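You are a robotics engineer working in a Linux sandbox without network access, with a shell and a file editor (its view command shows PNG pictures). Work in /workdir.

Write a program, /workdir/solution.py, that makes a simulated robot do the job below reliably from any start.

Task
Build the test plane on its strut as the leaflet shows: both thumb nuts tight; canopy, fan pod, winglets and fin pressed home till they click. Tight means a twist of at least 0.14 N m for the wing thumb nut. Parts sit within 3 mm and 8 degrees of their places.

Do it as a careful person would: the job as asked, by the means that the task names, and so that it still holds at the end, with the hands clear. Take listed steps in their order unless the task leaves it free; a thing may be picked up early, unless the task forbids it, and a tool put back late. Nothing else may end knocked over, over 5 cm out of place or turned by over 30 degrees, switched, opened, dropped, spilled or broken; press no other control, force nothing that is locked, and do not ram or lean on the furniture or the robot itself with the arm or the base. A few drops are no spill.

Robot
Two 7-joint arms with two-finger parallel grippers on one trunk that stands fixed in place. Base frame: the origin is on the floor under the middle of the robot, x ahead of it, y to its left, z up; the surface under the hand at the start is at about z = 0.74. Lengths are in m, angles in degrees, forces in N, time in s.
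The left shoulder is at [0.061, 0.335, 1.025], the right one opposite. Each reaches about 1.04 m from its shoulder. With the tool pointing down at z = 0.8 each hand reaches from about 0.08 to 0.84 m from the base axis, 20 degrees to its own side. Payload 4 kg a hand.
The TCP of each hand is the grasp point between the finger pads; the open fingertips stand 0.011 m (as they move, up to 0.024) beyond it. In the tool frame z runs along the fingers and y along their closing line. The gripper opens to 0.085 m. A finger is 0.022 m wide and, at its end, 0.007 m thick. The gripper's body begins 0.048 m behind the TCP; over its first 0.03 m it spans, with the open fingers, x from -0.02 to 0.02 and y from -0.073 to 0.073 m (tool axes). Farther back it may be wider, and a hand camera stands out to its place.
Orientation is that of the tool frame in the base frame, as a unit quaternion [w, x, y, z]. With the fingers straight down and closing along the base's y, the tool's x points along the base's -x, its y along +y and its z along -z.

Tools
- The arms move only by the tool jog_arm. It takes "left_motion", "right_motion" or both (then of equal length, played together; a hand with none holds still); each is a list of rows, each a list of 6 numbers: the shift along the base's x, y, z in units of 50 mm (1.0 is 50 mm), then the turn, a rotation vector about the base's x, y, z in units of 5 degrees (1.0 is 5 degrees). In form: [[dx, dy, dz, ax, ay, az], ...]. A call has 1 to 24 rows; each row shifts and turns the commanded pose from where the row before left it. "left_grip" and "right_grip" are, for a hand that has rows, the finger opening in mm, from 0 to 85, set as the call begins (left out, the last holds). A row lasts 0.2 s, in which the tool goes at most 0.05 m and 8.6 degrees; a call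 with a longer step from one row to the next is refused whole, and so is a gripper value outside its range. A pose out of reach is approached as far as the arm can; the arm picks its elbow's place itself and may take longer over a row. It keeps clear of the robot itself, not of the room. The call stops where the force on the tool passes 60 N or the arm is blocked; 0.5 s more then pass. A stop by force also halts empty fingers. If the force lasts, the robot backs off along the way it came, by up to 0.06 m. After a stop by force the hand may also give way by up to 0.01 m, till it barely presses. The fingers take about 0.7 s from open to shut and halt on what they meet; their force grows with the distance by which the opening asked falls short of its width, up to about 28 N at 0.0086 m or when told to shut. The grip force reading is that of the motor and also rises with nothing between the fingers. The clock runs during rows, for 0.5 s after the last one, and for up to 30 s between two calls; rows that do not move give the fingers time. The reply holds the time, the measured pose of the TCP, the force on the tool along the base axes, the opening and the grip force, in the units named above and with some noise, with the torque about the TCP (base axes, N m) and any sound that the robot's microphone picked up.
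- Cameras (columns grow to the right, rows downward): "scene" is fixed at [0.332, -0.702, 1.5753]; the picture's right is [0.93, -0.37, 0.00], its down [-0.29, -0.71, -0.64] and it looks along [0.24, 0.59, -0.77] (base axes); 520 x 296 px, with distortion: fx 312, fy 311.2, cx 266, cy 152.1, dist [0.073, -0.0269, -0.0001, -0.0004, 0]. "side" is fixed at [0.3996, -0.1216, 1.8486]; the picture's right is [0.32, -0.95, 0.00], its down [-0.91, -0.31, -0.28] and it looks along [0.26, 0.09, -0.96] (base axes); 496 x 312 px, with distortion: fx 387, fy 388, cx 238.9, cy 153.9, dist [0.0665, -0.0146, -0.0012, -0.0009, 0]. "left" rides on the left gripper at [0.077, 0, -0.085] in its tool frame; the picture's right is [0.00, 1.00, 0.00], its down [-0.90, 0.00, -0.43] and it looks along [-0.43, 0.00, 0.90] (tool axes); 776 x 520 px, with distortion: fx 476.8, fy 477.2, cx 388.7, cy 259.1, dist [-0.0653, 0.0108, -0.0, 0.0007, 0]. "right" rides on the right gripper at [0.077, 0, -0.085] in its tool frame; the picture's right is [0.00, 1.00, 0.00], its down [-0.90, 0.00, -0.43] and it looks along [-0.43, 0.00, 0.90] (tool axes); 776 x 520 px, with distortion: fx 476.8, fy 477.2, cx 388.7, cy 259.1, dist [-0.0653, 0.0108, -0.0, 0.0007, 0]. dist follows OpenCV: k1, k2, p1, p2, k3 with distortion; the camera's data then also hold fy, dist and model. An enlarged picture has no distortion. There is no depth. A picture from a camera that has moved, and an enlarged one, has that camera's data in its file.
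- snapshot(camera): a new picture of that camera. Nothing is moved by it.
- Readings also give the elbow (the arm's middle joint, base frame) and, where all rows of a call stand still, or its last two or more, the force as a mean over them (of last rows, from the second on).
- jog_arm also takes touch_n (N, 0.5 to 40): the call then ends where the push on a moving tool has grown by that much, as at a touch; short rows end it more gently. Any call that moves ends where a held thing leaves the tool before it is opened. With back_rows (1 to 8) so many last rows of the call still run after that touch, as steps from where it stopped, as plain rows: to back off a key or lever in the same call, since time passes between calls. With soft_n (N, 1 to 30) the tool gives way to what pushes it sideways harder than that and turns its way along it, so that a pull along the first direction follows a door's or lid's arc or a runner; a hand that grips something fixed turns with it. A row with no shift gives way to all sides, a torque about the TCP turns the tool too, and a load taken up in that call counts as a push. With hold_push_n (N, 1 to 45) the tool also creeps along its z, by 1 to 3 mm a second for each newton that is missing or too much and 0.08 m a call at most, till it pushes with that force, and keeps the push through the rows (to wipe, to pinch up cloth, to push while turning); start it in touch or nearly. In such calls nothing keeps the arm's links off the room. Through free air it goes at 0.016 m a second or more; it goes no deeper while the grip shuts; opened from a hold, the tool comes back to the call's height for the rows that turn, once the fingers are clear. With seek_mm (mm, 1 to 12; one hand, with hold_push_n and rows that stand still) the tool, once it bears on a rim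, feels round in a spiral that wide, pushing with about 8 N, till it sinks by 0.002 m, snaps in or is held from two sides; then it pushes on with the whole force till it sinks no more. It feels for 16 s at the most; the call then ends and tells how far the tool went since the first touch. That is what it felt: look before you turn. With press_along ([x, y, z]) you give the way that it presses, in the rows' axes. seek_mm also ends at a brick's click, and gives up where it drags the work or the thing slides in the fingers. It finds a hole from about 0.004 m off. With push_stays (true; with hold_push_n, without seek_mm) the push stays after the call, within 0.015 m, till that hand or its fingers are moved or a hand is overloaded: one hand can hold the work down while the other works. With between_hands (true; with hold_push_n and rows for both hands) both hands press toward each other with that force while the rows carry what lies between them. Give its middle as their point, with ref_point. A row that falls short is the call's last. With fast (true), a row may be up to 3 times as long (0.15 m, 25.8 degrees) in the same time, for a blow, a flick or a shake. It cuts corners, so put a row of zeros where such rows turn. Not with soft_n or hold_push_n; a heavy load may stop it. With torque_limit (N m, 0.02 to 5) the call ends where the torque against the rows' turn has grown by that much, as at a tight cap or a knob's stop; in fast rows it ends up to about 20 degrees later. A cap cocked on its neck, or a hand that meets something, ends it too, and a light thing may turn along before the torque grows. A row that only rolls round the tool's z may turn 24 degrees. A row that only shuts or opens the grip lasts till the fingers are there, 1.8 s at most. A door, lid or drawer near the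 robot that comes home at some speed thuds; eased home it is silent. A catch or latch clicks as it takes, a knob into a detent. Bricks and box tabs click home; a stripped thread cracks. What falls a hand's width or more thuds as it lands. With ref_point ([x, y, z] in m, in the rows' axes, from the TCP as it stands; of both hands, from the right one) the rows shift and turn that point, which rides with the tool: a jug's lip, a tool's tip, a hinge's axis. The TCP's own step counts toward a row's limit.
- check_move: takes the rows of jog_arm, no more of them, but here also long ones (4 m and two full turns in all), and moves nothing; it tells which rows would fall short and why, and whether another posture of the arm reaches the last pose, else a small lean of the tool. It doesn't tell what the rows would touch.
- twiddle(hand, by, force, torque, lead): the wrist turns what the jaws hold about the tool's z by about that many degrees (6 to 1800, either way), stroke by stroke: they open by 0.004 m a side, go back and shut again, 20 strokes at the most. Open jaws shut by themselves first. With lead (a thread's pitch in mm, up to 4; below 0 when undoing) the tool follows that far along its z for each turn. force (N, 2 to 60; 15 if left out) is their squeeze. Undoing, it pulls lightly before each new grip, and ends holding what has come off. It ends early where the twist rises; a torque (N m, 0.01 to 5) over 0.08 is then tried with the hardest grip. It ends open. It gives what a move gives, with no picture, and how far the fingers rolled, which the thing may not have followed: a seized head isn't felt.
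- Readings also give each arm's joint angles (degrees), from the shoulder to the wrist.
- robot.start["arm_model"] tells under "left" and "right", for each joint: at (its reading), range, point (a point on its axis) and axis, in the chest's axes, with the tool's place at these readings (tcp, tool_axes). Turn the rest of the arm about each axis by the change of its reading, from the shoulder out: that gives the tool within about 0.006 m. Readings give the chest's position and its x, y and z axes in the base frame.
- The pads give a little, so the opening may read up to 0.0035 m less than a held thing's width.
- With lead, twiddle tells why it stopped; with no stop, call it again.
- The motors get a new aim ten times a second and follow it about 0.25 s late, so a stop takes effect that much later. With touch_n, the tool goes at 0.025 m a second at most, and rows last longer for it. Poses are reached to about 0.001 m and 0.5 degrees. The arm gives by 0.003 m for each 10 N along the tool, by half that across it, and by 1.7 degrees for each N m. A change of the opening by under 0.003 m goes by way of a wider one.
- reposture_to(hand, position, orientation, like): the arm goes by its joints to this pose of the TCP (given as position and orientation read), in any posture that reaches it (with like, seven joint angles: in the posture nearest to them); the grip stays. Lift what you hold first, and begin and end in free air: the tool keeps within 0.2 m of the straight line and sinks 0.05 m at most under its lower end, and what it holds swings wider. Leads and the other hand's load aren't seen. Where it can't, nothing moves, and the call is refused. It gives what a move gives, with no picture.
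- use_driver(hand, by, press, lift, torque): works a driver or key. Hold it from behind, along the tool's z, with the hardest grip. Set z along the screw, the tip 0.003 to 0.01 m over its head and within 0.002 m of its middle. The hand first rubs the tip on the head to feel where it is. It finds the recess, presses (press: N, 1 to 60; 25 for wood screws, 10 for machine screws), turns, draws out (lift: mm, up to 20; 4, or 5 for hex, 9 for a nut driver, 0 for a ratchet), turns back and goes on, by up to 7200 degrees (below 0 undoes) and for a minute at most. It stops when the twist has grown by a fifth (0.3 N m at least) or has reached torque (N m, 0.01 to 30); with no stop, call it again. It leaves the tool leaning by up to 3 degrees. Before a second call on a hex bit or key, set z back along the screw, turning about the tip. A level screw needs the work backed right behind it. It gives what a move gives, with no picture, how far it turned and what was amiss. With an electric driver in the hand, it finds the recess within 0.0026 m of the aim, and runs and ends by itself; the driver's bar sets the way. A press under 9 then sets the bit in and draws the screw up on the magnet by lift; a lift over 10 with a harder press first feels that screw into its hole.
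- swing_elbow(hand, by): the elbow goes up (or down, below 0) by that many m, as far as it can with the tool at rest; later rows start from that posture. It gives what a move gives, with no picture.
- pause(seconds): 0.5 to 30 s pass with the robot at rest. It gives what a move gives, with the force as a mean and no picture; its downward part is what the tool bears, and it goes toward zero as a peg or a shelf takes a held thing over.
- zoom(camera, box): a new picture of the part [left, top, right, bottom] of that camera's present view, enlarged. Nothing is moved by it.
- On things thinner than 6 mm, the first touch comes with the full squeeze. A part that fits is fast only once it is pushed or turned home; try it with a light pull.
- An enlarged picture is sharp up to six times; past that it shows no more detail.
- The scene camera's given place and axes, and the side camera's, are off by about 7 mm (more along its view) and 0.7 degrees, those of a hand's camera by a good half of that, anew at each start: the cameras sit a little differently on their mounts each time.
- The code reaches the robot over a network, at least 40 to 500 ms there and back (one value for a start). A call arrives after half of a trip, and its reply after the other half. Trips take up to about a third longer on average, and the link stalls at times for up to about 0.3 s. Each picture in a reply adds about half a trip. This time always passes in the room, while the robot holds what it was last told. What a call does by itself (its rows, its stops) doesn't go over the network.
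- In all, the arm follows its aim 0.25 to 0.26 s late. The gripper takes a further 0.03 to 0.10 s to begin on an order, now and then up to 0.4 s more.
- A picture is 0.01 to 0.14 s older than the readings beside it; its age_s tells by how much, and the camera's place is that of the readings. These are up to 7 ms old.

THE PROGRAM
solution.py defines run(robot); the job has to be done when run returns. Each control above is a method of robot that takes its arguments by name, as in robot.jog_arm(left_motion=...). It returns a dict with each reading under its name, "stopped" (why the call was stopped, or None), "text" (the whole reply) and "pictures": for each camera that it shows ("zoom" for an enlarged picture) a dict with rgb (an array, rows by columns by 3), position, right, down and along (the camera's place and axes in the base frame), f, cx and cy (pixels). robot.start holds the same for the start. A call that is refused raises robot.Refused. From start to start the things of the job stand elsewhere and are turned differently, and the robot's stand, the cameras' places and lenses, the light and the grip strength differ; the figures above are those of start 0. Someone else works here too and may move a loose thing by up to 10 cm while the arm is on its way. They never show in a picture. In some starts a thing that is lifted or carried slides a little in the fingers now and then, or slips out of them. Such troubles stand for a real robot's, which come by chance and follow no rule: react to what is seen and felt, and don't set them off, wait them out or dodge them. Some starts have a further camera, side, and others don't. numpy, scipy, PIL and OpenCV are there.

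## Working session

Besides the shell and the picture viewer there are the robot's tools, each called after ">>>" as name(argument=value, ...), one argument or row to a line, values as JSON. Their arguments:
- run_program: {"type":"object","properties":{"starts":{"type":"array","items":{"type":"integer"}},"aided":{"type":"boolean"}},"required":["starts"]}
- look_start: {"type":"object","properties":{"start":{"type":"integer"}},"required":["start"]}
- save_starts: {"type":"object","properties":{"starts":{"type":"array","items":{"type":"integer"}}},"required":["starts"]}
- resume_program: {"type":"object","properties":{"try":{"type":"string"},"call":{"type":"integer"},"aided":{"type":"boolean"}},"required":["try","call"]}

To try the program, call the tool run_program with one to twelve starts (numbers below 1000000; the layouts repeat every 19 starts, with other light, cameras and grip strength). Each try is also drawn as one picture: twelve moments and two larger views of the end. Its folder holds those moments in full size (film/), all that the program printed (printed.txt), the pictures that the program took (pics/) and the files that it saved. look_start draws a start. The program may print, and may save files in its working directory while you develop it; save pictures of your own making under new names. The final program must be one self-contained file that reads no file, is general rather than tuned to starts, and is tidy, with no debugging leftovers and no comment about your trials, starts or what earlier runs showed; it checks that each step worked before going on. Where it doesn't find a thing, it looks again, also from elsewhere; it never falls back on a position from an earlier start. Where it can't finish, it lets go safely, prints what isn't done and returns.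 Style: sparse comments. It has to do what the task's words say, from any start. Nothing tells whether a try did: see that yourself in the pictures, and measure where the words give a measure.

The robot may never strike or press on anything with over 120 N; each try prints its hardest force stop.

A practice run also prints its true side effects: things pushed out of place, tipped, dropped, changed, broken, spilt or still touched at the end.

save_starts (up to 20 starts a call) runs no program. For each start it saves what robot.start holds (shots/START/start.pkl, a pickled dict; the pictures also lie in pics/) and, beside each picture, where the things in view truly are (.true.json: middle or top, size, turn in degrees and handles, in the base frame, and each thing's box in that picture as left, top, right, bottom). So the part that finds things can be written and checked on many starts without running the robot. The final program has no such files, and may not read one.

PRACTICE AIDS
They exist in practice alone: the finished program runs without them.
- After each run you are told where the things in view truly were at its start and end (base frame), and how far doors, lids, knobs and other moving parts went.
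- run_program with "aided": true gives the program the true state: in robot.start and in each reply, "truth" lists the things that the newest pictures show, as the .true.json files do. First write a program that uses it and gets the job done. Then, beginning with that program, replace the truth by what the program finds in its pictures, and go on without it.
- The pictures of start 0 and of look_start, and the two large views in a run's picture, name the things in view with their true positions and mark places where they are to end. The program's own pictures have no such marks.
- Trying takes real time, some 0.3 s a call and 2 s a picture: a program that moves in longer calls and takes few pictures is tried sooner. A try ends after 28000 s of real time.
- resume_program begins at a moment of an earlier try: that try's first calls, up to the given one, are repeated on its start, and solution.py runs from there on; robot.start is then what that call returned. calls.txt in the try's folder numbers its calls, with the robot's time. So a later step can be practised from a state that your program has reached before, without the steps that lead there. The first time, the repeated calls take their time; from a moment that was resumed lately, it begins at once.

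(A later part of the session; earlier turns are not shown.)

```bash
cd /workdir && cat src/c_vision.py src/d_hand.py
```

```text
# ------------------------------------------------------------------ vision

# Log ratios red/green and green/blue against the mat, with their spreads.
COLOURS = {"mat": (0, 0, 0.07, 0.06), "white": (0.33, 0.02, 0.06, 0.05), "dark": (0.3, -0.03, 0.07, 0.06),
           "wood": (0.4, 0.21, 0.05, 0.06), "navy": (0.12, -0.3, 0.14, 0.08), "green": (-0.33, 0.32, 0.17, 0.09),
           "red": (1.35, 0.09, 0.3, 0.09), "orange": (0.98, 0.62, 0.14, 0.16), "yellow": (0.45, 0.85, 0.13, 0.24)}
CODE = {name: i for i, name in enumerate(COLOURS)}
ALIKE = np.eye(len(COLOURS))
ALIKE[CODE["navy"], CODE["dark"]] = ALIKE[CODE["white"], CODE["dark"]] = ALIKE[CODE["wood"], CODE["white"]] = 0.4
KIN = [{"dark", "navy"}, {"red", "orange"}, {"orange", "yellow", "wood"}, {"green"}, {"white", "wood"}]
BLANK = 255


class View:
    """A picture with its camera; `mount` is the correction to the camera's stated pose."""

    def __init__(self, picture, mount, blockers=()):
        axes = np.array([picture["right"], picture["down"], picture["along"]]).T
        self.stated = pose(picture["position"], Rotation.from_matrix(axes).as_matrix())
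        self.f = np.array([picture["f"], picture.get("fy", picture["f"])])
        self.c = np.array([picture["cx"], picture["cy"]])
        self.dist = np.array(picture.get("dist", np.zeros(5)), float)
        self.rgb = picture["rgb"]
        self.size = np.array(self.rgb.shape[1::-1])
        self.mount, self.blockers = mount, list(blockers)
        self.nudge = np.zeros(3)
        self._tones = {}

    @property
    def T(self):
        return shifted(self.stated @ self.mount, self.nudge)

    def project(self, points):
        q = apply(inv(self.T), points)
        n = q[..., :2] / np.maximum(q[..., 2:], 1e-3)
        x, y = np.clip(n[..., 0], -2, 2), np.clip(n[..., 1], -2, 2)
        k1, k2, p1, p2 = self.dist[:4]
        r2 = x * x + y * y
        k = 1 + k1 * np.minimum(r2, 1.5) + k2 * np.minimum(r2, 1.5) ** 2
        return np.stack([x * k + 2 * p1 * x * y + p2 * (r2 + 2 * x * x),
                         y * k + 2 * p2 * x * y + p1 * (r2 + 2 * y * y)], -1) * self.f + self.c

    def on_level(self, pixels, z):
        K = np.array([[self.f[0], 0, self.c[0]], [0, self.f[1], self.c[1]], [0, 0, 1]])
        n = cv2.undistortPoints(np.array(pixels, float).reshape(-1, 1, 2), K, self.dist)[:, 0]
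        T = self.T
        rays = np.c_[n, np.ones(len(n))] @ T[:3, :3].T
        return T[:3, 3] + rays * ((z - T[2, 3]) / np.minimum(rays[:, 2], -1e-3))[:, None]

    def inside(self, pixels, border=2):
        return np.all((pixels >= border) & (pixels < self.size - 1 - border), axis=-1)

    def hidden(self, points, others=()):
        hidden = ~self.inside(self.project(points))
        for shape, T in self.blockers + list(others):
            back = inv(T)
            hidden |= shape.hides(apply(back, points), apply(back, self.T[:3, 3]), 0.3 * MM)
        return hidden

    def tones(self, blur):
        """Log brightness and two colour contrasts, which shadows change little."""
        if blur not in self._tones:
            logs = np.log(cv2.GaussianBlur(self.rgb.astype(np.float32), (0, 0), blur) + 40)
            mix = np.array([[0.33, 0.33, 0.33], [1.0, -1.0, 0], [0.5, 0.5, -1.0]], np.float32)
            self._tones[blur] = logs @ mix.T
        return self._tones[blur]

    def colours(self):
        logs = np.log(cv2.GaussianBlur(self.rgb.astype(np.float32), (0, 0), 0.6) + 8)
        teal = (logs[..., 1] - logs[..., 0] > 0.15) & (np.abs(logs[..., 1] - logs[..., 2]) < 0.22)
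        logs -= np.median(logs[teal], axis=0) if teal.mean() > 0.02 else np.log([85, 120, 118])
        a, b = logs[..., 0] - logs[..., 1], logs[..., 1] - logs[..., 2]
        codes = np.argmin([((a - a0) / sa) ** 2 + ((b - b0) / sb) ** 2 + 2 * np.log(sa * sb)
                           for a0, b0, sa, sb in COLOURS.values()], axis=0).astype(np.uint8)
        light = logs.mean(2)
        plain = (codes == CODE["white"]) | (codes == CODE["dark"]) | ((codes == CODE["mat"]) & (light < -1.15))
        codes[plain] = np.where(light > 0, CODE["white"], CODE["dark"])[plain]
        return codes

    def paint(self, shape, T, canvas, origin=0):
        """Draws the shape's solids in their colour codes, the nearer over the farther."""
        eye = apply(inv(T), self.T[:3, 3])
        pixels = (8 * (self.project(apply(T, shape.corners)) - origin)).astype(np.int32)
        pieces = zip(shape.solids, np.split(pixels, np.cumsum([len(s.corners) for s in shape.solids])))
        for solid, corners in sorted(pieces, key=lambda piece: -norm(piece[0].corners.mean(0) - eye)):
            cv2.fillConvexPoly(canvas, cv2.convexHull(corners), CODE[solid.colour], shift=3)
        return canvas

    def uncovered(self, others):
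        """The pixels that are hidden neither by the fingers nor by the other things."""
        canvas = np.full(self.rgb.shape[:2], BLANK, np.uint8)
        for shape, T in self.blockers:
            self.paint(shape, T, canvas)
        canvas = cv2.erode(canvas, np.ones((7, 7)))
        for shape, T in others:
            if apply(inv(self.T), T[:3, 3])[2] > 0:
                self.paint(shape, T, canvas)
        return cv2.erode(canvas, np.ones((5, 5))) == BLANK

    def patch(self, shape, T, free):
        """The shape drawn, the picture's colours and the free pixels, cut out with a border; and the cut's corner."""
        pixels = self.project(apply(T, shape.corners))
        border = int(6 * MM * self.f[0] / norm(T[:3, 3] - self.T[:3, 3])) + 1
        x0, y0 = low = np.clip(pixels.min(0) - border, 0, self.size).astype(int)
        x1, y1 = np.clip(pixels.max(0) + border + 1, 0, self.size).astype(int)
        drawn = np.full((y1 - y0, x1 - x0), BLANK, np.uint8)
        if drawn.size:
            self.paint(shape, T, drawn, low)
        return drawn, self.colours[y0:y1, x0:x1], free[y0:y1, x0:x1], low, border


def likeness(sights, shape, T, on_mat=True):
    """How well the colours in (view, free pixels) pairs agree with the shape, 0 to 1, and the area seen of it."""
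    odd = np.full(len(COLOURS), 0.5 * on_mat)
    odd[[CODE[s.colour] for s in shape.solids]], odd[CODE["mat"]] = on_mat, 0
    right, area, spilt = np.zeros(len(COLOURS)), np.zeros(len(COLOURS)), 0
    for view, free in sights:
        drawn, colours, free, _, border = view.patch(shape, T, free)
        inner = (drawn != BLANK) & free
        if inner.any():
            around = cv2.blur((drawn != BLANK).astype(np.float32), (2 * border - 1,) * 2) > 0.001
            pixel = (norm(T[:3, 3] - view.T[:3, 3]) / view.f[0]) ** 2
            right += np.bincount(drawn[inner], ALIKE[drawn[inner], colours[inner]], len(COLOURS)) * pixel
            area += np.bincount(drawn[inner], None, len(COLOURS)) * pixel
            spilt += odd[colours[around & free & ~inner]].sum() * pixel
    worst = np.min((right + 15 * MM ** 2) / (0.4 * area + 15 * MM ** 2), initial=1) if on_mat else 1
    return worst * right.sum() / (area.sum() + spilt + 20 * MM ** 2), area.sum()


def blobs(view, free, colours, height, on_mat=True):
    """Connected patches of the colours: their areas, and their middles on the level of `height`."""
    mask = (np.isin(view.colours, [CODE[c] for c in colours]) & free).astype(np.uint8)
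    mask = cv2.morphologyEx(cv2.morphologyEx(mask, cv2.MORPH_CLOSE, np.ones((3, 3))), cv2.MORPH_OPEN, np.ones((3, 3)))
    count, labels, stats, middles = cv2.connectedComponentsWithStats(mask)
    rim = cv2.dilate(labels.astype(np.float32), np.ones((9, 9))).astype(int) * (free & (labels == 0))
    green = np.bincount(rim[view.colours == CODE["mat"]], None, count) / (np.bincount(rim.ravel(), None, count) + 1)
    points = view.on_level(middles.clip(0, view.size), height)
    areas = stats[:, cv2.CC_STAT_AREA] * (norm(points - view.T[:3, 3]) / view.f[0]) ** 2
    return [(areas[i], points[i]) for i in range(1, count) if green[i] > 0.45 or not on_mat]


def onto_blob(view, free, shape, T, colours, point):
    """Slides the shape over the table until what is visible of its colours has its middle at the point."""
    for _ in range(3):
        drawn, _, clear, origin, _ = view.patch(shape, T, free)
        rows, columns = np.nonzero(np.isin(drawn, [CODE[c] for c in colours]) & clear)
        if not len(rows):
            break
        shift = point - view.on_level(origin + [columns.mean(), rows.mean()], point[2])[0]
        T = shifted(T, shift)
        if norm(shift) < 3 * MM:
            break
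    return T


def find_edges(view, shape, T, reach, others=()):
    """For the shape's visible edge points: the picture's edge nearest to each, across the edge."""
    eye = view.T[:3, 3]
    seen = shape.seen_edges(apply(inv(T), eye))
    seen = seen[~view.hidden(apply(T, shape.at[seen]), others)]
    at, along = apply(T, shape.at[seen]), shape.along[seen] @ T[:3, :3].T
    pixels = view.project(at)
    tangent = view.project(at + 0.1 * MM * along) - pixels
    scale = view.f[0] / norm(apply(T, shape.middle) - eye)
    keep = norm(tangent) > 0.025 * MM * scale
    seen, at, pixels, tangent = seen[keep], at[keep], pixels[keep], unit(tangent[keep])
    if len(at) < 3:
        return None
    normal = tangent[:, ::-1] * [1, -1]
    span = max(reach * scale, 2.0)
    blur = 0.7 if span < 8 else 1.2 if span < 20 else 2.4
    step = max(0.5, span / 16)
    offsets = np.arange(-int(span / step) - 2, int(span / step) + 3) * step
    profile = 0
    for slide in (-1.5, 0, 1.5):
        grid = ((pixels + slide * blur * tangent)[:, None] + offsets[:, None] * normal[:, None]).astype(np.float32)
        profile = profile + cv2.remap(view.tones(blur), grid[..., 0], grid[..., 1], cv2.INTER_LINEAR,
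                                      borderMode=cv2.BORDER_REPLICATE) / 3
    slope = norm(profile[:, 2:] - profile[:, :-2]) / (2 * step) * blur
    before, middle, after = slope[:, :-2], slope[:, 1:-1], slope[:, 2:]
    offsets = offsets[2:-2]
    merit = np.where((middle >= before) & (middle > after), np.sqrt(middle), 0) * np.exp(-0.7 * (offsets / span) ** 2)
    best = np.arange(len(at)), merit.argmax(1)
    bend = before[best] - 2 * middle[best] + after[best]
    offset = offsets[best[1]] + step * np.clip(0.5 * (before[best] - after[best]) / np.minimum(bend, -1e-9), -1, 1)
    strength = np.where(merit[best] > 0, np.clip((middle[best] - 0.006) / 0.03, 0, 1), 0)
    return dict(seen=seen, at=at, pixels=pixels, normal=normal, offset=offset, strength=strength, scale=scale)


class Fit:
    def __init__(self, T, score, count, spread):
        self.T, self.score, self.count, self.spread = T, score, count, spread


def fit_edges(views, shape, T, slack, reaches, others=(), mount_slack=None, nudge=0.0):
    """Moves the shape onto the edges in the views. `slack` holds, column by column, the shifts and turns
    (m, rad) that may be expected. With `mount_slack`, the camera's mount is fitted as well."""
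    slack = np.diag(slack) if np.ndim(slack) == 1 else slack
    k = slack.shape[1]
    total = np.zeros(k + 6 + 3 * len(views))
    for reach in reaches:
        found = [find_edges(v, shape, T, reach * MM, others) for v in views]
        centre = apply(T, shape.middle)
        rows = []
        for i, (view, e) in enumerate(zip(views, found)):
            if e is None:
                continue
            C = view.T
            J = np.stack([((view.project(e["at"] + 1e-4 * a) - e["pixels"]) * e["normal"]).sum(1) for a in np.eye(3)], 1)
            J /= 1e-4 * e["scale"]
            A = np.zeros((len(J), len(total)))
            A[:, :k] = np.c_[J, np.cross(e["at"] - centre, J)] @ slack
            if mount_slack is not None:
                A[:, k:k + 6] = -np.c_[J @ C[:3, :3], np.cross(e["at"] - C[:3, 3], J) @ C[:3, :3]] * mount_slack
            A[:, k + 6 + 3 * i:k + 9 + 3 * i] = -J * nudge
            rows.append(np.c_[A, e["offset"] / e["scale"], e["strength"]])
        if not rows:
            return Fit(T, 0.0, 0, np.inf)
        rows = np.vstack(rows)
        A, r, strength = rows[:, :-2], rows[:, -2], rows[:, -1]
        step = np.zeros(len(total))
        for width in np.array([0.8, 0.5, 0.35, 0.3, 0.3]) * reach * MM:
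            w = strength / (1 + ((r - A @ step) / width) ** 2) ** 2 / max(2 * width, 0.6 * MM) ** 2
            H = A.T @ (A * w[:, None]) + np.eye(len(total))
            step = np.linalg.solve(H, A.T @ (w * r) - total)
        total += step
        move = slack @ step[:k]
        T = shifted(turned(T, turn(move[3:], np.degrees(1)), centre), move[:3])
        if mount_slack is not None:
            move = step[k:k + 6] * mount_slack
            views[0].mount[:] = views[0].mount @ pose(move[:3], turn(move[3:], np.degrees(1)))
        for i, view in enumerate(views):
            view.nudge = view.nudge + nudge * step[k + 6 + 3 * i:k + 9 + 3 * i]
    score = np.mean(np.minimum(1, 2 * strength) * np.exp(-0.5 * ((r - A @ step) / (0.4 * MM)) ** 2))
    spread = np.sqrt(np.diag(slack @ np.linalg.inv(H)[:k, :k] @ slack.T))
    return Fit(T, score, len(r), spread)


# ------------------------------------------------------------------ motion

class Trouble(Exception):
    """A step did not work; it may be tried again."""


STILL = [0.0] * 6
TRAVEL_Z, STEEPEST = 0.97, 72


def rows_between(A, B, speed=48 * MM):
    shift, spin = B[:3, 3] - A[:3, 3], rotvec(B[:3, :3] @ A[:3, :3].T)
    if norm(shift) < 1e-5 and norm(spin) < 0.01:
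        return []
    n = int(np.ceil(max(norm(shift) / speed, norm(spin) / 8.4)))
    return [[float(v) for v in np.r_[shift / n / 0.05, spin / n / 5]]] * n


def nearest_on(path, point):
    spots = [a + (b - a) * np.clip((point - a) @ (b - a) / (norm(b - a) ** 2 + 1e-12), 0, 1) for a, b in zip(path, path[1:])]
    return min(spots, key=lambda spot: norm(spot - point))


class Hand:
    """One arm with its gripper and camera. `aim` follows the commanded pose of the tool."""
    UPPER, FORE, WRIST = 0.4210, 0.3145, 0.3095

    def __init__(self, robot, side, start):
        self.robot, self.side = robot, side
        model = start["arm_model"][side]
        joints = apply(pose(start["chest position"], np.array(start["chest axes"]).T), model["point"])
        self.mirror = -np.sign(model["axis"][0][2])
        self.shoulder = np.r_[joints[0, :2], joints[1, 2]]
        self.home = pose(self.shoulder + [0.24, 0, 0.03], UPRIGHT)
        self.mount, self.offset = np.eye(4), np.zeros(3)
        self.lens = View(start["pictures"][side], self.mount)
        self.heard, self.holding = [], False
        self.take(robot.start)
        self.aim, self.aim_known = self.at, False

    def arm(self, T):
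        """From the shoulder to the wrist, for one pose or many."""
        return T[..., :3, 3] - self.WRIST * T[..., :3, 2] - self.shoulder

    def spare(self, T):
        """By how much the arm could stretch further."""
        return self.UPPER + self.FORE - norm(self.arm(T))

    def posture(self, T):
        """The joint angles with the elbow up, and whether the arm can take them."""
        x, y, z = np.moveaxis(self.arm(T), -1, 0)
        a, b = self.UPPER, self.FORE
        c = np.clip(np.sqrt(x * x + y * y + z * z), 0.29, a + b - 1e-6)
        pan = np.arctan2(y, x)
        lean = np.arccos(np.clip(z / c, -1, 1)) - np.arccos((a * a + c * c - b * b) / (2 * a * c))
        bend = np.pi - np.arccos((a * a + b * b - c * c) / (2 * a * b))
        M = Rotation.from_euler("zy", np.stack([-pan, -lean - bend], -1)).as_matrix() @ T[..., :3, :3]
        joints = np.degrees(np.stack([-pan, lean, 0 * pan, bend, np.arctan2(M[..., 1, 2], M[..., 0, 2]),
                                      np.arccos(M[..., 2, 2]), np.arctan2(-M[..., 2, 1], M[..., 2, 0])], -1))
        able = np.all(np.abs(joints[..., 4:] - [0, 62.5, 0]) < [110, 50.5, 145], -1) & (c > 0.3) & (self.spare(T) > 0)
        return joints * np.resize([self.mirror, 1], 7), able

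    def within_reach(self, T, spare=6 * MM):
        """The pose, drawn towards the shoulder as far as the arm's length demands."""
        arm, T = self.arm(T), T.copy()
        room = np.sqrt(np.maximum((self.UPPER + self.FORE - spare) ** 2 - arm[..., 2] ** 2, 0))
        T[..., :2, 3] += arm[..., :2] * np.minimum(room / norm(arm[..., :2]) - 1, 0)[..., None]
        return T

    def overhead(self, T):
        T = T.copy()
        T[..., 2, 3] = np.maximum(T[..., 2, 3], TRAVEL_Z)
        return self.within_reach(T, 20 * MM)

    def strain(self, T):
        """What it costs the arm to work at a pose; infinite where it cannot."""
        spare, arm, tilt = self.spare(T), self.arm(T), np.degrees(np.arccos(np.clip(-T[..., 2, 2], -1, 1)))
        inwards = -np.sign(self.shoulder[1]) * np.degrees(np.arctan2(arm[..., 1], arm[..., 0]))
        able = (spare > 7 * MM) & (tilt < STEEPEST) & (inwards > -70) & (inwards < 58)
        able &= self.posture(T)[1] & self.posture(self.overhead(T))[1]
        return np.where(able, tilt / 50 + 15 * np.maximum(0.025 - spare, 0) + np.maximum(inwards - 35, 0) / 100, np.inf)

    def take(self, reply):
        self.reply = reply
        w, x, y, z = reply[self.side + "_orientation"]
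        self.at = pose(reply[self.side + "_position"] - self.offset, Rotation.from_quat([x, y, z, w]).as_matrix())
        self.opening = reply[self.side + "_grip_width"] / MM
        self.joints = np.array(reply[self.side + "_joint angles"])
        self.force = np.array(reply[self.side + "_ft_force"])
        self.heard += [line[7:] for line in reply["text"].splitlines() if line.startswith("heard: ")]
        return reply

    def call(self, control, **arguments):
        try:
            return self.take(getattr(self.robot, control)(**arguments))
        except self.robot.Refused as error:
            self.aim, self.aim_known = self.at, False
            raise Trouble(f"the {self.side} arm refuses: {error}") from error

    def jog(self, rows, grip=None, **options):
        for i in range(0, len(rows), 24):
            options[self.side + "_motion"] = rows[i:i + 24]
            if grip is not None:
                options[self.side + "_grip"], self.holding = float(np.clip(grip, 0, 85)), grip == 0
            if self.call("jog_arm", **options)["stopped"]:
                break

    def follow(self, legs, grip=None, rest=1, **options):
        """Goes through (pose, step length) pairs on straight lines; tells whether it got to the last."""
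        poses = [self.aim] + [T for T, _ in legs]
        rows = [row for A, (B, speed) in zip(poses, legs) for row in rows_between(A, B, speed)]
        self.jog(rows + [STILL] * max(rest, not rows), grip, **options)
        distance, turning = apart(self.at, poses[-1])
        if "on the row's line" in self.reply["text"]:
            self.aim = pose(nearest_on([T[:3, 3] for T in poses], self.at[:3, 3]), self.at[:3, :3])
        elif self.reply["stopped"] or "out of reach" in self.reply["text"]:
            self.aim, self.aim_known = self.at, False
        else:
            self.aim = poses[-1].copy()
            if norm(self.force) < 3:
                self.aim[:3, :3] = turn(rotvec(self.at[:3, :3] @ self.aim[:3, :3].T), 0.3) @ self.aim[:3, :3]
        return not self.reply["stopped"] and distance < 7 * MM and turning < 2.5

    def line(self, T, speed=25 * MM, **options):
        return self.follow([(T, speed)], **options)

    def home_in(self, T, tolerance):
        """Every move ends a little off its aim, so small ones follow until one ends close enough."""
        for _ in range(4):
            if apart(self.at, T)[0] > tolerance:
                self.line(shifted(self.aim, 0.6 * (T - self.at)[:3, 3]), 2 * MM, rest=0)

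    def grip(self, opening):
        self.jog([STILL], opening)

    def push(self, direction, force, **options):
        self.jog([STILL] * 6, hold_push_n=force, press_along=direction.tolist(), **options)
        self.aim, self.aim_known = self.at, False

    def roll(self, degrees, grip, **options):
        """Sets the fingers, then turns the tool about its own axis; tells whether it got all the way."""
        n = int(abs(degrees) / 23) + 1
        self.jog([STILL] * 2 + [STILL[:3] + (self.aim[:3, 2] * degrees / n / 5).tolist()] * n, grip, **options)
        self.aim = self.at if self.reply["stopped"] else self.aim @ pose(R=turn(EZ, degrees))
        return not self.reply["stopped"]

    def twist(self, torque):
        """Gives what is between the fingers up to a quarter turn; tells whether it met the torque."""
        reply = self.call("twiddle", hand=self.side, by=90, lead=THREAD_PITCH / MM, torque=torque)
        self.aim, self.aim_known = self.at, False
        return "torque asked" in reply["text"]

    def reposture(self, T):
        x, y, z, w = Rotation.from_matrix(T[:3, :3]).as_quat()
        joints, able = self.posture(T)
        like = {"like": joints.tolist()} if able else {}
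        self.call("reposture_to", hand=self.side, position=(T[:3, 3] + self.offset).tolist(), orientation=[w, x, y, z], **like)
        self.aim_known = not self.reply["stopped"]
        self.aim = T if self.aim_known else self.at

    def crossing(self, A, B):
        """Poses from A to B, turning the way round that keeps the last joint within its range. The tool's lean
        turns along, so that a load stays level, if the wrist allows."""
        first, last = (rotvec(swing(-EZ, T[:3, 2])) for T in (A, B))
        start, end = (heading(turn(lean, -1) @ T[:3, 0]) for lean, T in ((first, A), (last, B)))
        (before, usual), after = self.posture(A), self.posture(B)[0]
        expected = heading(self.arm(B)) - heading(self.arm(A)) - self.mirror * (after - (before if usual else self.joints))[6]
        yaw = end - start + 360 * np.round((expected - end + start) / 360)
        for along in (yaw, 0):
            change = turn(EZ, -along) @ last - first
            n = int(np.ceil(max(1, norm(B[:3, 3] - A[:3, 3]) / 0.044, np.hypot(yaw, norm(change)) / 8)))
            route = [self.within_reach(pose(A[:3, 3] + u * (B - A)[:3, 3], turn(turn(EZ, u * along) @ (first + u * change), 1)
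                                            @ turn(EZ, start + u * yaw) @ UPRIGHT)) for u in np.arange(1, n + 1) / n]
            if self.posture(np.array(route))[1].all():
                break
        return route

    def travel(self, way_in, way_out=(), grip=None):
        """Leaves by one list of poses, crosses at the travelling height and comes in by another."""
        start, end = self.overhead(([self.aim] + list(way_out))[-1]), self.overhead(way_in[0])
        legs = [(T, 15 * MM) for T in way_out] + [(start, 35 * MM)] + [(T, 48 * MM) for T in self.crossing(start, end)]
        arrived = self.follow(legs, grip, rest=0)
        if self.reply["stopped"] or self.at[2, 3] < TRAVEL_Z - 0.05:
            raise Trouble(f"the {self.side} hand was stopped on its way")
        if not (arrived and self.aim_known and abs(self.joints[2]) < 18):
            self.reposture(end)
        if apart(end, way_in[-1])[0] > 0.1 * MM and not self.follow([(T, 30 * MM) for T in way_in]):
            raise Trouble(f"the {self.side} hand does not get there")

    def picture(self, target=None, radius=0.0):
        """A view of the hand's camera, enlarged around the target if there is one."""
        if target is None:
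            picture = self.robot.snapshot(camera=self.side)["pictures"][self.side]
        else:
            lens = self.lens
            lens.stated = self.at @ CAMERA_IN_TOOL
            share = radius * lens.f[0] / norm(target - lens.T[:3, 3]) / (lens.size[1] / 2)
            half = lens.size / 2 * np.clip(share, 0.25, 1)
            centre = np.clip(lens.project(target), half, lens.size - half)
            reply = self.robot.zoom(camera=self.side, box=[int(v) for v in np.r_[centre - half, centre + half]])
            picture = reply["pictures"]["zoom"]
        view = View(picture, self.mount)
        view.stated = shifted(view.stated, -self.offset)
        view.blockers = [(gripper(round(self.opening), False), self.at)]
        return view

    def viewpoint(self, target, distance, yaw, lean=0):
        """A pose from which the camera looks at the target, leaning outwards as far as needed."""
        outwards = unit(cross(target - self.shoulder, EZ))
        for more in range(0, 61, 5):
            R = turn(outwards, more) @ turn(EZ, yaw) @ UPRIGHT @ turn(EY, lean)
            T = pose(target - R @ apply(CAMERA_IN_TOOL, EZ * distance), R)
            if self.spare(T) > 0.03 and self.strain(T) < np.inf:
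                return T
        return None
```

```bash
cd /workdir && cat src/e_scene.py
```

```text
# ------------------------------------------------------------------- scene

ON_TABLE = np.array([5e-3, 5e-3, 2e-4, 1e-5, 1e-5, 0.15])
IN_RACK = np.array([1e-3, 1e-3, 2e-4, 0.01, 0.01, 0.01])
ANY_WAY = np.array([5e-3, 5e-3, 8e-3, 0.2, 0.2, 0.1])
FALLEN = np.repeat([5e-3, 0.2], 3)
PROPPED = {"wing", "tailplane"}
ROUND = {"thumb nut", "aerial"}
TWO_ENDED = {"servo", "canopy", "wing", "tailplane", "fan pod"}
RACK_SLOTS = [(kind, pose([0, y * MM, z * MM]))
              for kind, y, z in (("fin", 0, 4.8), ("winglet", -44.5, 11), ("winglet", -88, 11), ("aerial", -130, 8))]
RACK_DEPTH, KIT_RADIUS = 14 * MM, 0.62


class Part:
    """`T` is None while it is lost or in a hand; `views` show it where it is; `depth` is how far it is in a slot."""

    def __init__(self, kind):
        self.kind, self.shape = kind, SHAPES[kind]
        self.mounted, self.fell, self.hold, self.doubts = False, False, None, 0
        self.lose(None)

    @property
    def centre(self):
        return apply(self.T, self.shape.middle)

    def lose(self, near):
        self.T, self.views, self.last_seen, self.depth = None, [], near, 0.0
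        self.studied = self.sought = False


def twins(kind):
    """The turns about its length after which a part has the same outline."""
    step = {"nose weight": 90, "battery": 180, "receiver": 180, "tailplane": 180}.get(kind, 360)
    return [turned(pose(), turn(EX, a), SHAPES[kind].middle) for a in range(0, 360, step)]


def turning(kind, A, B):
    return angle(A[:3, 2], B[:3, 2]) if kind in ROUND else apart(A, B)[1]


def shown_share(view, shape, T, others):
    points = apply(T, shape.skin[::len(shape.skin) // 40 + 1])
    return 1 - view.hidden(points, others).mean()


def best_views(views, shape, T, others, most=4):
    merits = [shown_share(v, shape, T, others) ** 2 * np.sqrt(v.f[0] / norm(T[:3, 3] - v.T[:3, 3])) for v in views]
    return [views[i] for i in np.argsort(merits)[::-1][:most] if merits[i] > 2]


def sweep(view, free, shape, colours, point):
    """The upright pose that agrees best with a patch of colour, after its score."""
    guesses = [onto_blob(view, free, shape, shape.resting(EZ, yaw, point), colours, point)
               for yaw in np.arange(0, 360, 6 if shape.radius > 0.1 else 15)]
    return max(((likeness([(view, free)], shape, T)[0], T) for T in guesses), key=lambda guess: guess[0])


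def attitudes(step):
    """Turns that cover all ways of lying."""
    tilts = np.arange(0, 181, 30)
    return [turn(EZ, yaw) @ turn(EX, tilt) @ turn(EZ, spin) for tilt in tilts for yaw in range(0, 360, step)
            for spin in np.linspace(0, 360, [1, 8, 12, 12, 12, 8, 1][tilt // 30], endpoint=False)]


def find_fuselage(views):
    sights = [(view, view.uncovered([])) for view in views]
    level = TABLE_Z + DECK_HEIGHT
    guesses = [pose(point - turn(EZ, yaw) @ [0.093, 0, 0], turn(EZ, yaw)) for view, free in sights
               for area, point in blobs(view, free, ["wood"], level, False) if 2e-3 < area < 5e-3 for yaw in range(0, 360, 6)]
    scores = [likeness(sights, FUSELAGE, T, False)[0] for T in guesses]
    return guesses[np.argmax(scores)] if max(scores, default=0) > 0.55 else None


def calibrate(views, T):
    """Fits the fuselage and the mount of the camera that took the views."""
    mount, best = views[0].mount, None
    for shift in [0 * EX] + [s * 6 * MM * axis for axis in (EX, EY, EZ) for s in (1, -1)]:
        mount[:] = pose(shift)
        fit = fit_edges(views, FUSELAGE, T, [5e-3, 5e-3, 3e-4, 1e-5, 1e-5, 0.02],
                        [16, 13, 10, 8, 6, 5, 4, 3, 2, 1.5, 1, 1], mount_slack=np.repeat([4e-3, 8e-3], 3))
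        if best is None or fit.score > best[0].score:
            best = fit, mount.copy()
        if fit.score > 0.53:
            break
    mount[:] = best[1]
    return best[0]


class Floor:
    """Where bare mat was seen, and how high the unknown things beside it may be."""
    CELL, CORNER, SIZE = 4 * MM, np.array([0.1, -1.1]), (290, 600)

    def __init__(self, views, known):
        cells = np.moveaxis(np.indices(self.SIZE), 0, -1) * self.CELL + self.CORNER
        self.points = np.dstack([cells, np.full(self.SIZE, TABLE_Z)])
        self.bare, taken = np.zeros((2,) + self.SIZE, bool)
        for view in views:
            pixels = view.project(self.points)
            seen = view.inside(pixels) & (norm(self.points - view.T[:3, 3]) < 0.9)
            x, y = pixels[seen].round().astype(int).T
            mat = view.colours == CODE["mat"]
            light = view.tones(0.7)[..., 0]
            sure = mat & (light > np.median(light[mat]) - 0.35) if mat.any() else mat
            self.bare[seen] |= cv2.erode(sure.astype(np.uint8), np.ones((3, 3)))[y, x] > 0
            taken[seen] |= (view.uncovered(known) & ~mat)[y, x]
        taken = cv2.morphologyEx((taken & ~self.bare).astype(np.uint8), cv2.MORPH_OPEN, np.ones((2, 2))) > 0
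        self.raise_over(taken)

    def raise_over(self, taken):
        # A thing may rise away from the robot as steeply as the leaflet does; past the mat's ends there may be a wall.
        depth = np.cumsum(taken, 0)
        depth -= np.maximum.accumulate(depth * self.bare, 0)
        height = taken * (16 * MM + 1.45 * self.CELL * np.maximum(depth - 4, 0)) * (np.cumsum(self.bare, 0) > 0)
        height[:, self.bare.sum(0) < 10] = 1
        self.top = TABLE_Z + cv2.dilate(height, np.ones((3, 3)))

    def cell(self, points):
        index = np.clip(np.round((points[..., :2] - self.CORNER) / self.CELL), 0, np.array(self.SIZE) - 1).astype(int)
        return index[..., 0], index[..., 1]

    def on_mat(self, point):
        i, j = self.cell(point)
        return self.bare[i - 8:i + 9, j - 8:j + 9].any()

    def gap_under(self, points):
        return (points[:, 2] - self.top[self.cell(points)]).min()

    def room(self, things):
        """For each cell, the distance to the nearest that is not bare mat."""
        bare = (self.bare & (self.top <= TABLE_Z)).astype(np.uint8)
        for shape, T in things:
            for solid in shape.solids:
                cv2.fillConvexPoly(bare, cv2.convexHull(np.c_[self.cell(apply(T, solid.corners))[::-1]].astype(np.int32)), 0)
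        return cv2.distanceTransform(bare, cv2.DIST_L2, 5) * self.CELL


class Scene:
    """What is known of the fuselage, the rack, the parts and the mat around them."""

    def __init__(self, plane, places):
        self.plane, self.rack, self.places, self.filled = plane, None, places, {}
        kinds = ["wing", "tailplane", "canopy", "battery", "fan pod", "servo", "servo", "receiver", "nose weight",
                 "thumb nut", "thumb nut"] + [kind for kind, _ in RACK_SLOTS]
        self.parts = [Part(kind) for kind in kinds]
        self.traces, self.floor = [], None

    def things(self, but=()):
        fixed = [(FUSELAGE, self.plane)] + [(RACK, self.rack)] * (self.rack is not None)
        return fixed + [(p.shape, p.T) for p in self.parts if p.T is not None and p not in but]

    def base(self, place):
        """The shape and pose of the thing that carries the place."""
        if place.base is None:
            return FUSELAGE, self.plane
        part = self.filled.get(place.base)
        return SHAPES[place.base.kind], self.seat(place.base) if part is None else part.T

    def seat(self, place):
        return self.base(place)[1] @ place.T

    def planned(self, before=None):
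        """The parts still to be mounted, in their places."""
        places = itertools.takewhile(lambda place: place is not before, self.places)
        return [(SHAPES[place.kind], self.seat(place)) for place in places if place not in self.filled]

    def settle(self, part, T, views, depth=0.0):
        part.T, part.views, part.depth = T, list(views), depth
        self.traces.append((part.shape, T))

    def fill(self, place, part):
        part.mounted, self.filled[place] = True, part

    def empty(self, place):
        if place in self.filled:
            self.filled.pop(place).mounted = False

    def find_rack(self, views):
        others = self.things()
        for view in views:
            free = view.uncovered(others)
            for area, point in blobs(view, free, ["dark", "red", "navy"], TABLE_Z + 17 * MM):
                if not 0.0095 < area < 0.02 or norm(point - self.plane[:3, 3]) > KIT_RADIUS:
                    continue
                score, T = sweep(view, free, RACK, ["dark"], point)
                seen = best_views(views, RACK, T, others)
                fit = fit_edges(seen, RACK, T, ON_TABLE, [10, 6, 4, 2, 1.5], others)
                if score > 0.5 and fit.score > 0.35:
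                    sights = [(v, v.uncovered(others)) for v in seen]
                    self.rack = max(fit.T, turned(fit.T, turn(EZ, 180), apply(fit.T, RACK.middle)), key=lambda T: sum(
                        likeness(sights, SHAPES[kind], T @ slot, False)[0] for kind, slot in RACK_SLOTS))
                    return

    def find_racked(self, part, views):
        """Looks for the part in the slots of its kind that no other part fills."""
        others = self.things([part])
        for T in [self.rack @ slot for kind, slot in RACK_SLOTS if kind == part.kind and self.rack is not None]:
            seen = best_views(views, part.shape, T, others, 2)
            alike = likeness([(v, v.uncovered([t for t in others if t[0] is not RACK])) for v in seen], part.shape, T, False)[0]
            if alike > 0.4 and all(norm(P[:3, 3] - T[:3, 3]) > 0.02 for shape, P in others if shape is part.shape):
                return self.settle(part, T, views, RACK_DEPTH)

    def refit(self, part, T, views, reaches):
        others = self.things([part])
        if part.kind in PROPPED and not part.depth:
            fit = fit_edges(views, part.shape, T, ANY_WAY, reaches, others)
            if angle(fit.T[:3, 2], EZ) > 6 or fit.T[2, 3] > TABLE_Z + 5 * MM:
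                return fit
            T, reaches = part.shape.landed(fit.T, EZ), reaches[-4:]
        slack = (IN_RACK if part.depth else ON_TABLE) * np.r_[[1] * 5, part.kind not in ROUND or T[2, 2] ** 2 < 0.9]
        return fit_edges(views, part.shape, T, slack, reaches, others)

    def either_end(self, part, T, views, reaches):
        """The fits from the pose and from its half turn, the better first."""
        fit = self.refit(part, T, views, reaches)
        if part.kind not in TWO_ENDED or abs(fit.T[2, 2]) < 0.7:
            return fit, fit
        other = self.refit(part, turned(fit.T, turn(fit.T[:3, 2], 180), apply(fit.T, part.shape.middle)), views, reaches)
        return (fit, other) if fit.score >= other.score else (other, fit)

    def check(self, part, view):
        """Refines the part's pose from a close view; tells whether it is still there."""
        others = self.things([part])
        if shown_share(view, part.shape, part.T, others) < 0.3:
            return True
        earlier = best_views(part.views, part.shape, part.T, others, 2) if part.kind in PROPPED else []
        fit = self.refit(part, part.T, [view] + earlier, [3, 2, 1.5, 1, 0.7])
        free = view.uncovered([thing for thing in others if not (part.depth and thing[0] in (RACK, FUSELAGE))])
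        alike, area = likeness([(view, free)], part.shape, fit.T, not part.depth)
        if area > 60 * MM ** 2 and (alike < 0.5 or fit.score < (0.35 if part.kind in PROPPED else 0.55) * 0.8 ** part.doubts):
            part.doubts += 1
            return False
        self.settle(part, fit.T, part.views + [view], part.depth)
        return True

    def aligned(self, place, view, others, but=()):
        """The pose of the place's base as this view shows it."""
        shape, T = self.base(place)
        mounted = [(p.shape, p.T) for p in self.parts if p.mounted and p not in but and p.shape is not shape]
        if place.base is None:
            return fit_edges([view], joined([(shape, T)] + mounted, T), T, [1e-3, 1e-3, 1e-4, 1e-5, 1e-5, 1e-3],
                             [2, 1.5, 1, 0.7], others).T
        return fit_edges([view], shape, T, [1e-3, 1e-3, 2e-4, 1e-5, 1e-5, 4e-3], [2.5, 1.5, 1, 0.7], others + mounted).T

    def in_place(self, part, place, view):
        """The part's pose in or just over its place, measured against the base; None if it is not to be seen there."""
        seen = self.aligned(place, view, [(part.shape, part.T)], [part]) @ inv(self.base(place)[1])
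        others = [(shape, seen @ P) for shape, P in self.things([part])]
        slack = [6e-4, 6e-4, 1e-3, 0.02, 0.02, 0.01 * (part.kind not in ROUND)]
        fits = [fit_edges([view], part.shape, shifted(seen @ part.T, lift * MM * EZ), slack, [2, 1.5, 1, 0.7], others)
                for lift in (0, 3, 6, 9)]
        fit = max(fits, key=lambda fit: fit.score + 0.12 * (fit is fits[0]))
        alike = likeness([(view, view.uncovered([]))], part.shape, fit.T, False)[0]
        return inv(seen) @ fit.T if fit.score > 0.45 and fit.count > 15 and alike > 0.25 else None

    def recognise(self, part, views):
        """Looks for the part, upright on the mat, among the patches of colour that nothing else accounts for."""
        shape, others = part.shape, self.things([part])
        colours = {s.colour for s in shape.solids}
        free = {view: view.uncovered(others) for view in views}
        seeds = [(abs(np.log(area / shape.size)), view, point) for view in views
                 for area, point in blobs(view, free[view], colours, TABLE_Z + 12 * MM)
                 if 0.25 < area / shape.size < 2.5 and norm(point - self.plane[:3, 3]) < KIT_RADIUS]
        best, tried = (0, None), []
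        for _, view, point in sorted(seeds, key=lambda seed: seed[0]):
            if sum(norm(point - p) < 0.02 for p in tried) > 1 or best[0] > 1.4:
                continue
            tried.append(point)
            score, T = sweep(view, free[view], shape, colours, point)
            if score > 0.4:
                seen = best_views(views, shape, T, others)
                reaches = [12, 9, 6, 4, 3, 2, 1.5, 1] if part.kind in PROPPED else [4, 3, 2, 1.5, 1]
                fit = self.either_end(part, T, seen, reaches)[0]
                alike = likeness([(v, free[v]) for v in seen], shape, fit.T)[0]
                if alike > 0.6 and alike + fit.score > best[0]:
                    best = alike + fit.score, fit.T
        if best[0] > 1.0:
            self.settle(part, best[1], views)

    def sights(self, part, views, level):
        """The views with their pixels in which nothing else can hide the part at that level, or be taken for it."""
        kin = set().union(*(group for group in KIN if part.shape.colour in group))
        covers = [(piece, T) for shape, T in self.things([part]) for piece in shape.pieces
                  if piece.colour in kin or apply(T, piece.corners)[:, 2].max() > level]
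        return [(view, view.uncovered(covers)) for view in views]

    def sightings(self, part, views):
        """Points at which two views see an unexplained patch of the part's colour, the likeliest first."""
        shape, found, points = part.shape, [], []
        for level in (TABLE_Z, np.inf):
            rays = [(view.T[:3, 3], point - view.T[:3, 3], area / shape.size) for view, free in self.sights(part, views, level)
                    for area, point in blobs(view, free, [shape.colour], TABLE_Z, False) if 0.12 < area / shape.size < 5]
            for (a, u, size_a), (b, v, size_b) in itertools.combinations(rays, 2):
                if norm(a - b) > 0.04 and angle(u, v) > 12:
                    s, t = np.linalg.lstsq(np.c_[u, -v], b - a, rcond=None)[0]
                    point, miss = (a + s * u + b + t * v) / 2, norm(a + s * u - b - t * v) / (0.3 * shape.radius + 2 * MM)
                    if miss < 1 and TABLE_Z - 5 * MM < point[2] < 0.89 and self.floor.on_mat(point):
                        found.append((miss + np.abs(np.log([size_a * s * s, size_b * t * t])).sum(), point))
        for _, point in sorted(found, key=lambda pair: pair[0]):
            if all(norm(point - other) > 0.6 * shape.radius for other in points):
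                points.append(point)
        return points

    def guesses(self, part, point, views):
        """The poses at the point, in any attitude, that agree best with the views, each after its score."""
        shape, found = part.shape, []
        centre = np.vstack([piece.skin for piece in shape.pieces if piece.colour == shape.colour]).mean(0)
        poses = [pose(point - R @ centre, R) for R in attitudes(10 if shape.radius > 0.06 else 20)]
        depths = [TABLE_Z - apply(T, shape.corners)[:, 2].min() for T in poses]
        poses = [shifted(T, EZ * max(depth, 0)) for T, depth in zip(poses, depths) if depth < 4 * MM + 0.3 * shape.radius]
        sights = self.sights(part, best_views(views, shape, poses[0], self.things([part]), 3), point[2]) if poses else []
        for score, T in sorted(((likeness(sights, shape, T, False)[0], T) for T in poses), key=lambda guess: -guess[0])[:150]:
            if all(turning(part.kind, T, other) > 25 for _, other in found):
                found.append((score, T))
        return found[:14]

    def identify(self, part, guesses, views):
        """Settles how the part lies from close views, if one of the guesses or of their quarter turns fits."""
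        shape, others = part.shape, self.things([part])
        sights = self.sights(part, views, apply(guesses[0], shape.middle)[2])
        reaches = [max(shape.radius / MM * share, 2) for share in (0.25, 0.2, 0.14, 0.1, 0.06, 0.03)] + [1.5, 1, 0.7]

        def rated(T):
            fit = fit_edges(views, shape, T, FALLEN, reaches, others)
            sunk = max(TABLE_Z - 1.5 * MM - apply(fit.T, shape.corners)[:, 2].min(), 0)
            return fit.score + likeness(sights, shape, fit.T, False)[0] - 50 * sunk + 0.02 * (fit.T[2, 2] > 0.99), fit.T

        best = max(map(rated, guesses), key=lambda pair: pair[0])
        turns = [best[1] @ turned(pose(), R, shape.middle) for R in Rotation.create_group("O").as_matrix()]
        merit, T = max([best] + [rated(T) for T in turns if likeness(sights, shape, T, False)[0] > 0.45], key=lambda pair: pair[0])
        T = max((T @ twin for twin in twins(part.kind)), key=lambda T: T[2, 2])
        if T[2, 2] > 0.995 and T[2, 3] < TABLE_Z + 2 * MM:
            T = self.refit(part, shape.landed(T, EZ), views, [1.5, 1, 0.7]).T
        if merit > 1.2:
            self.settle(part, T, views)
```

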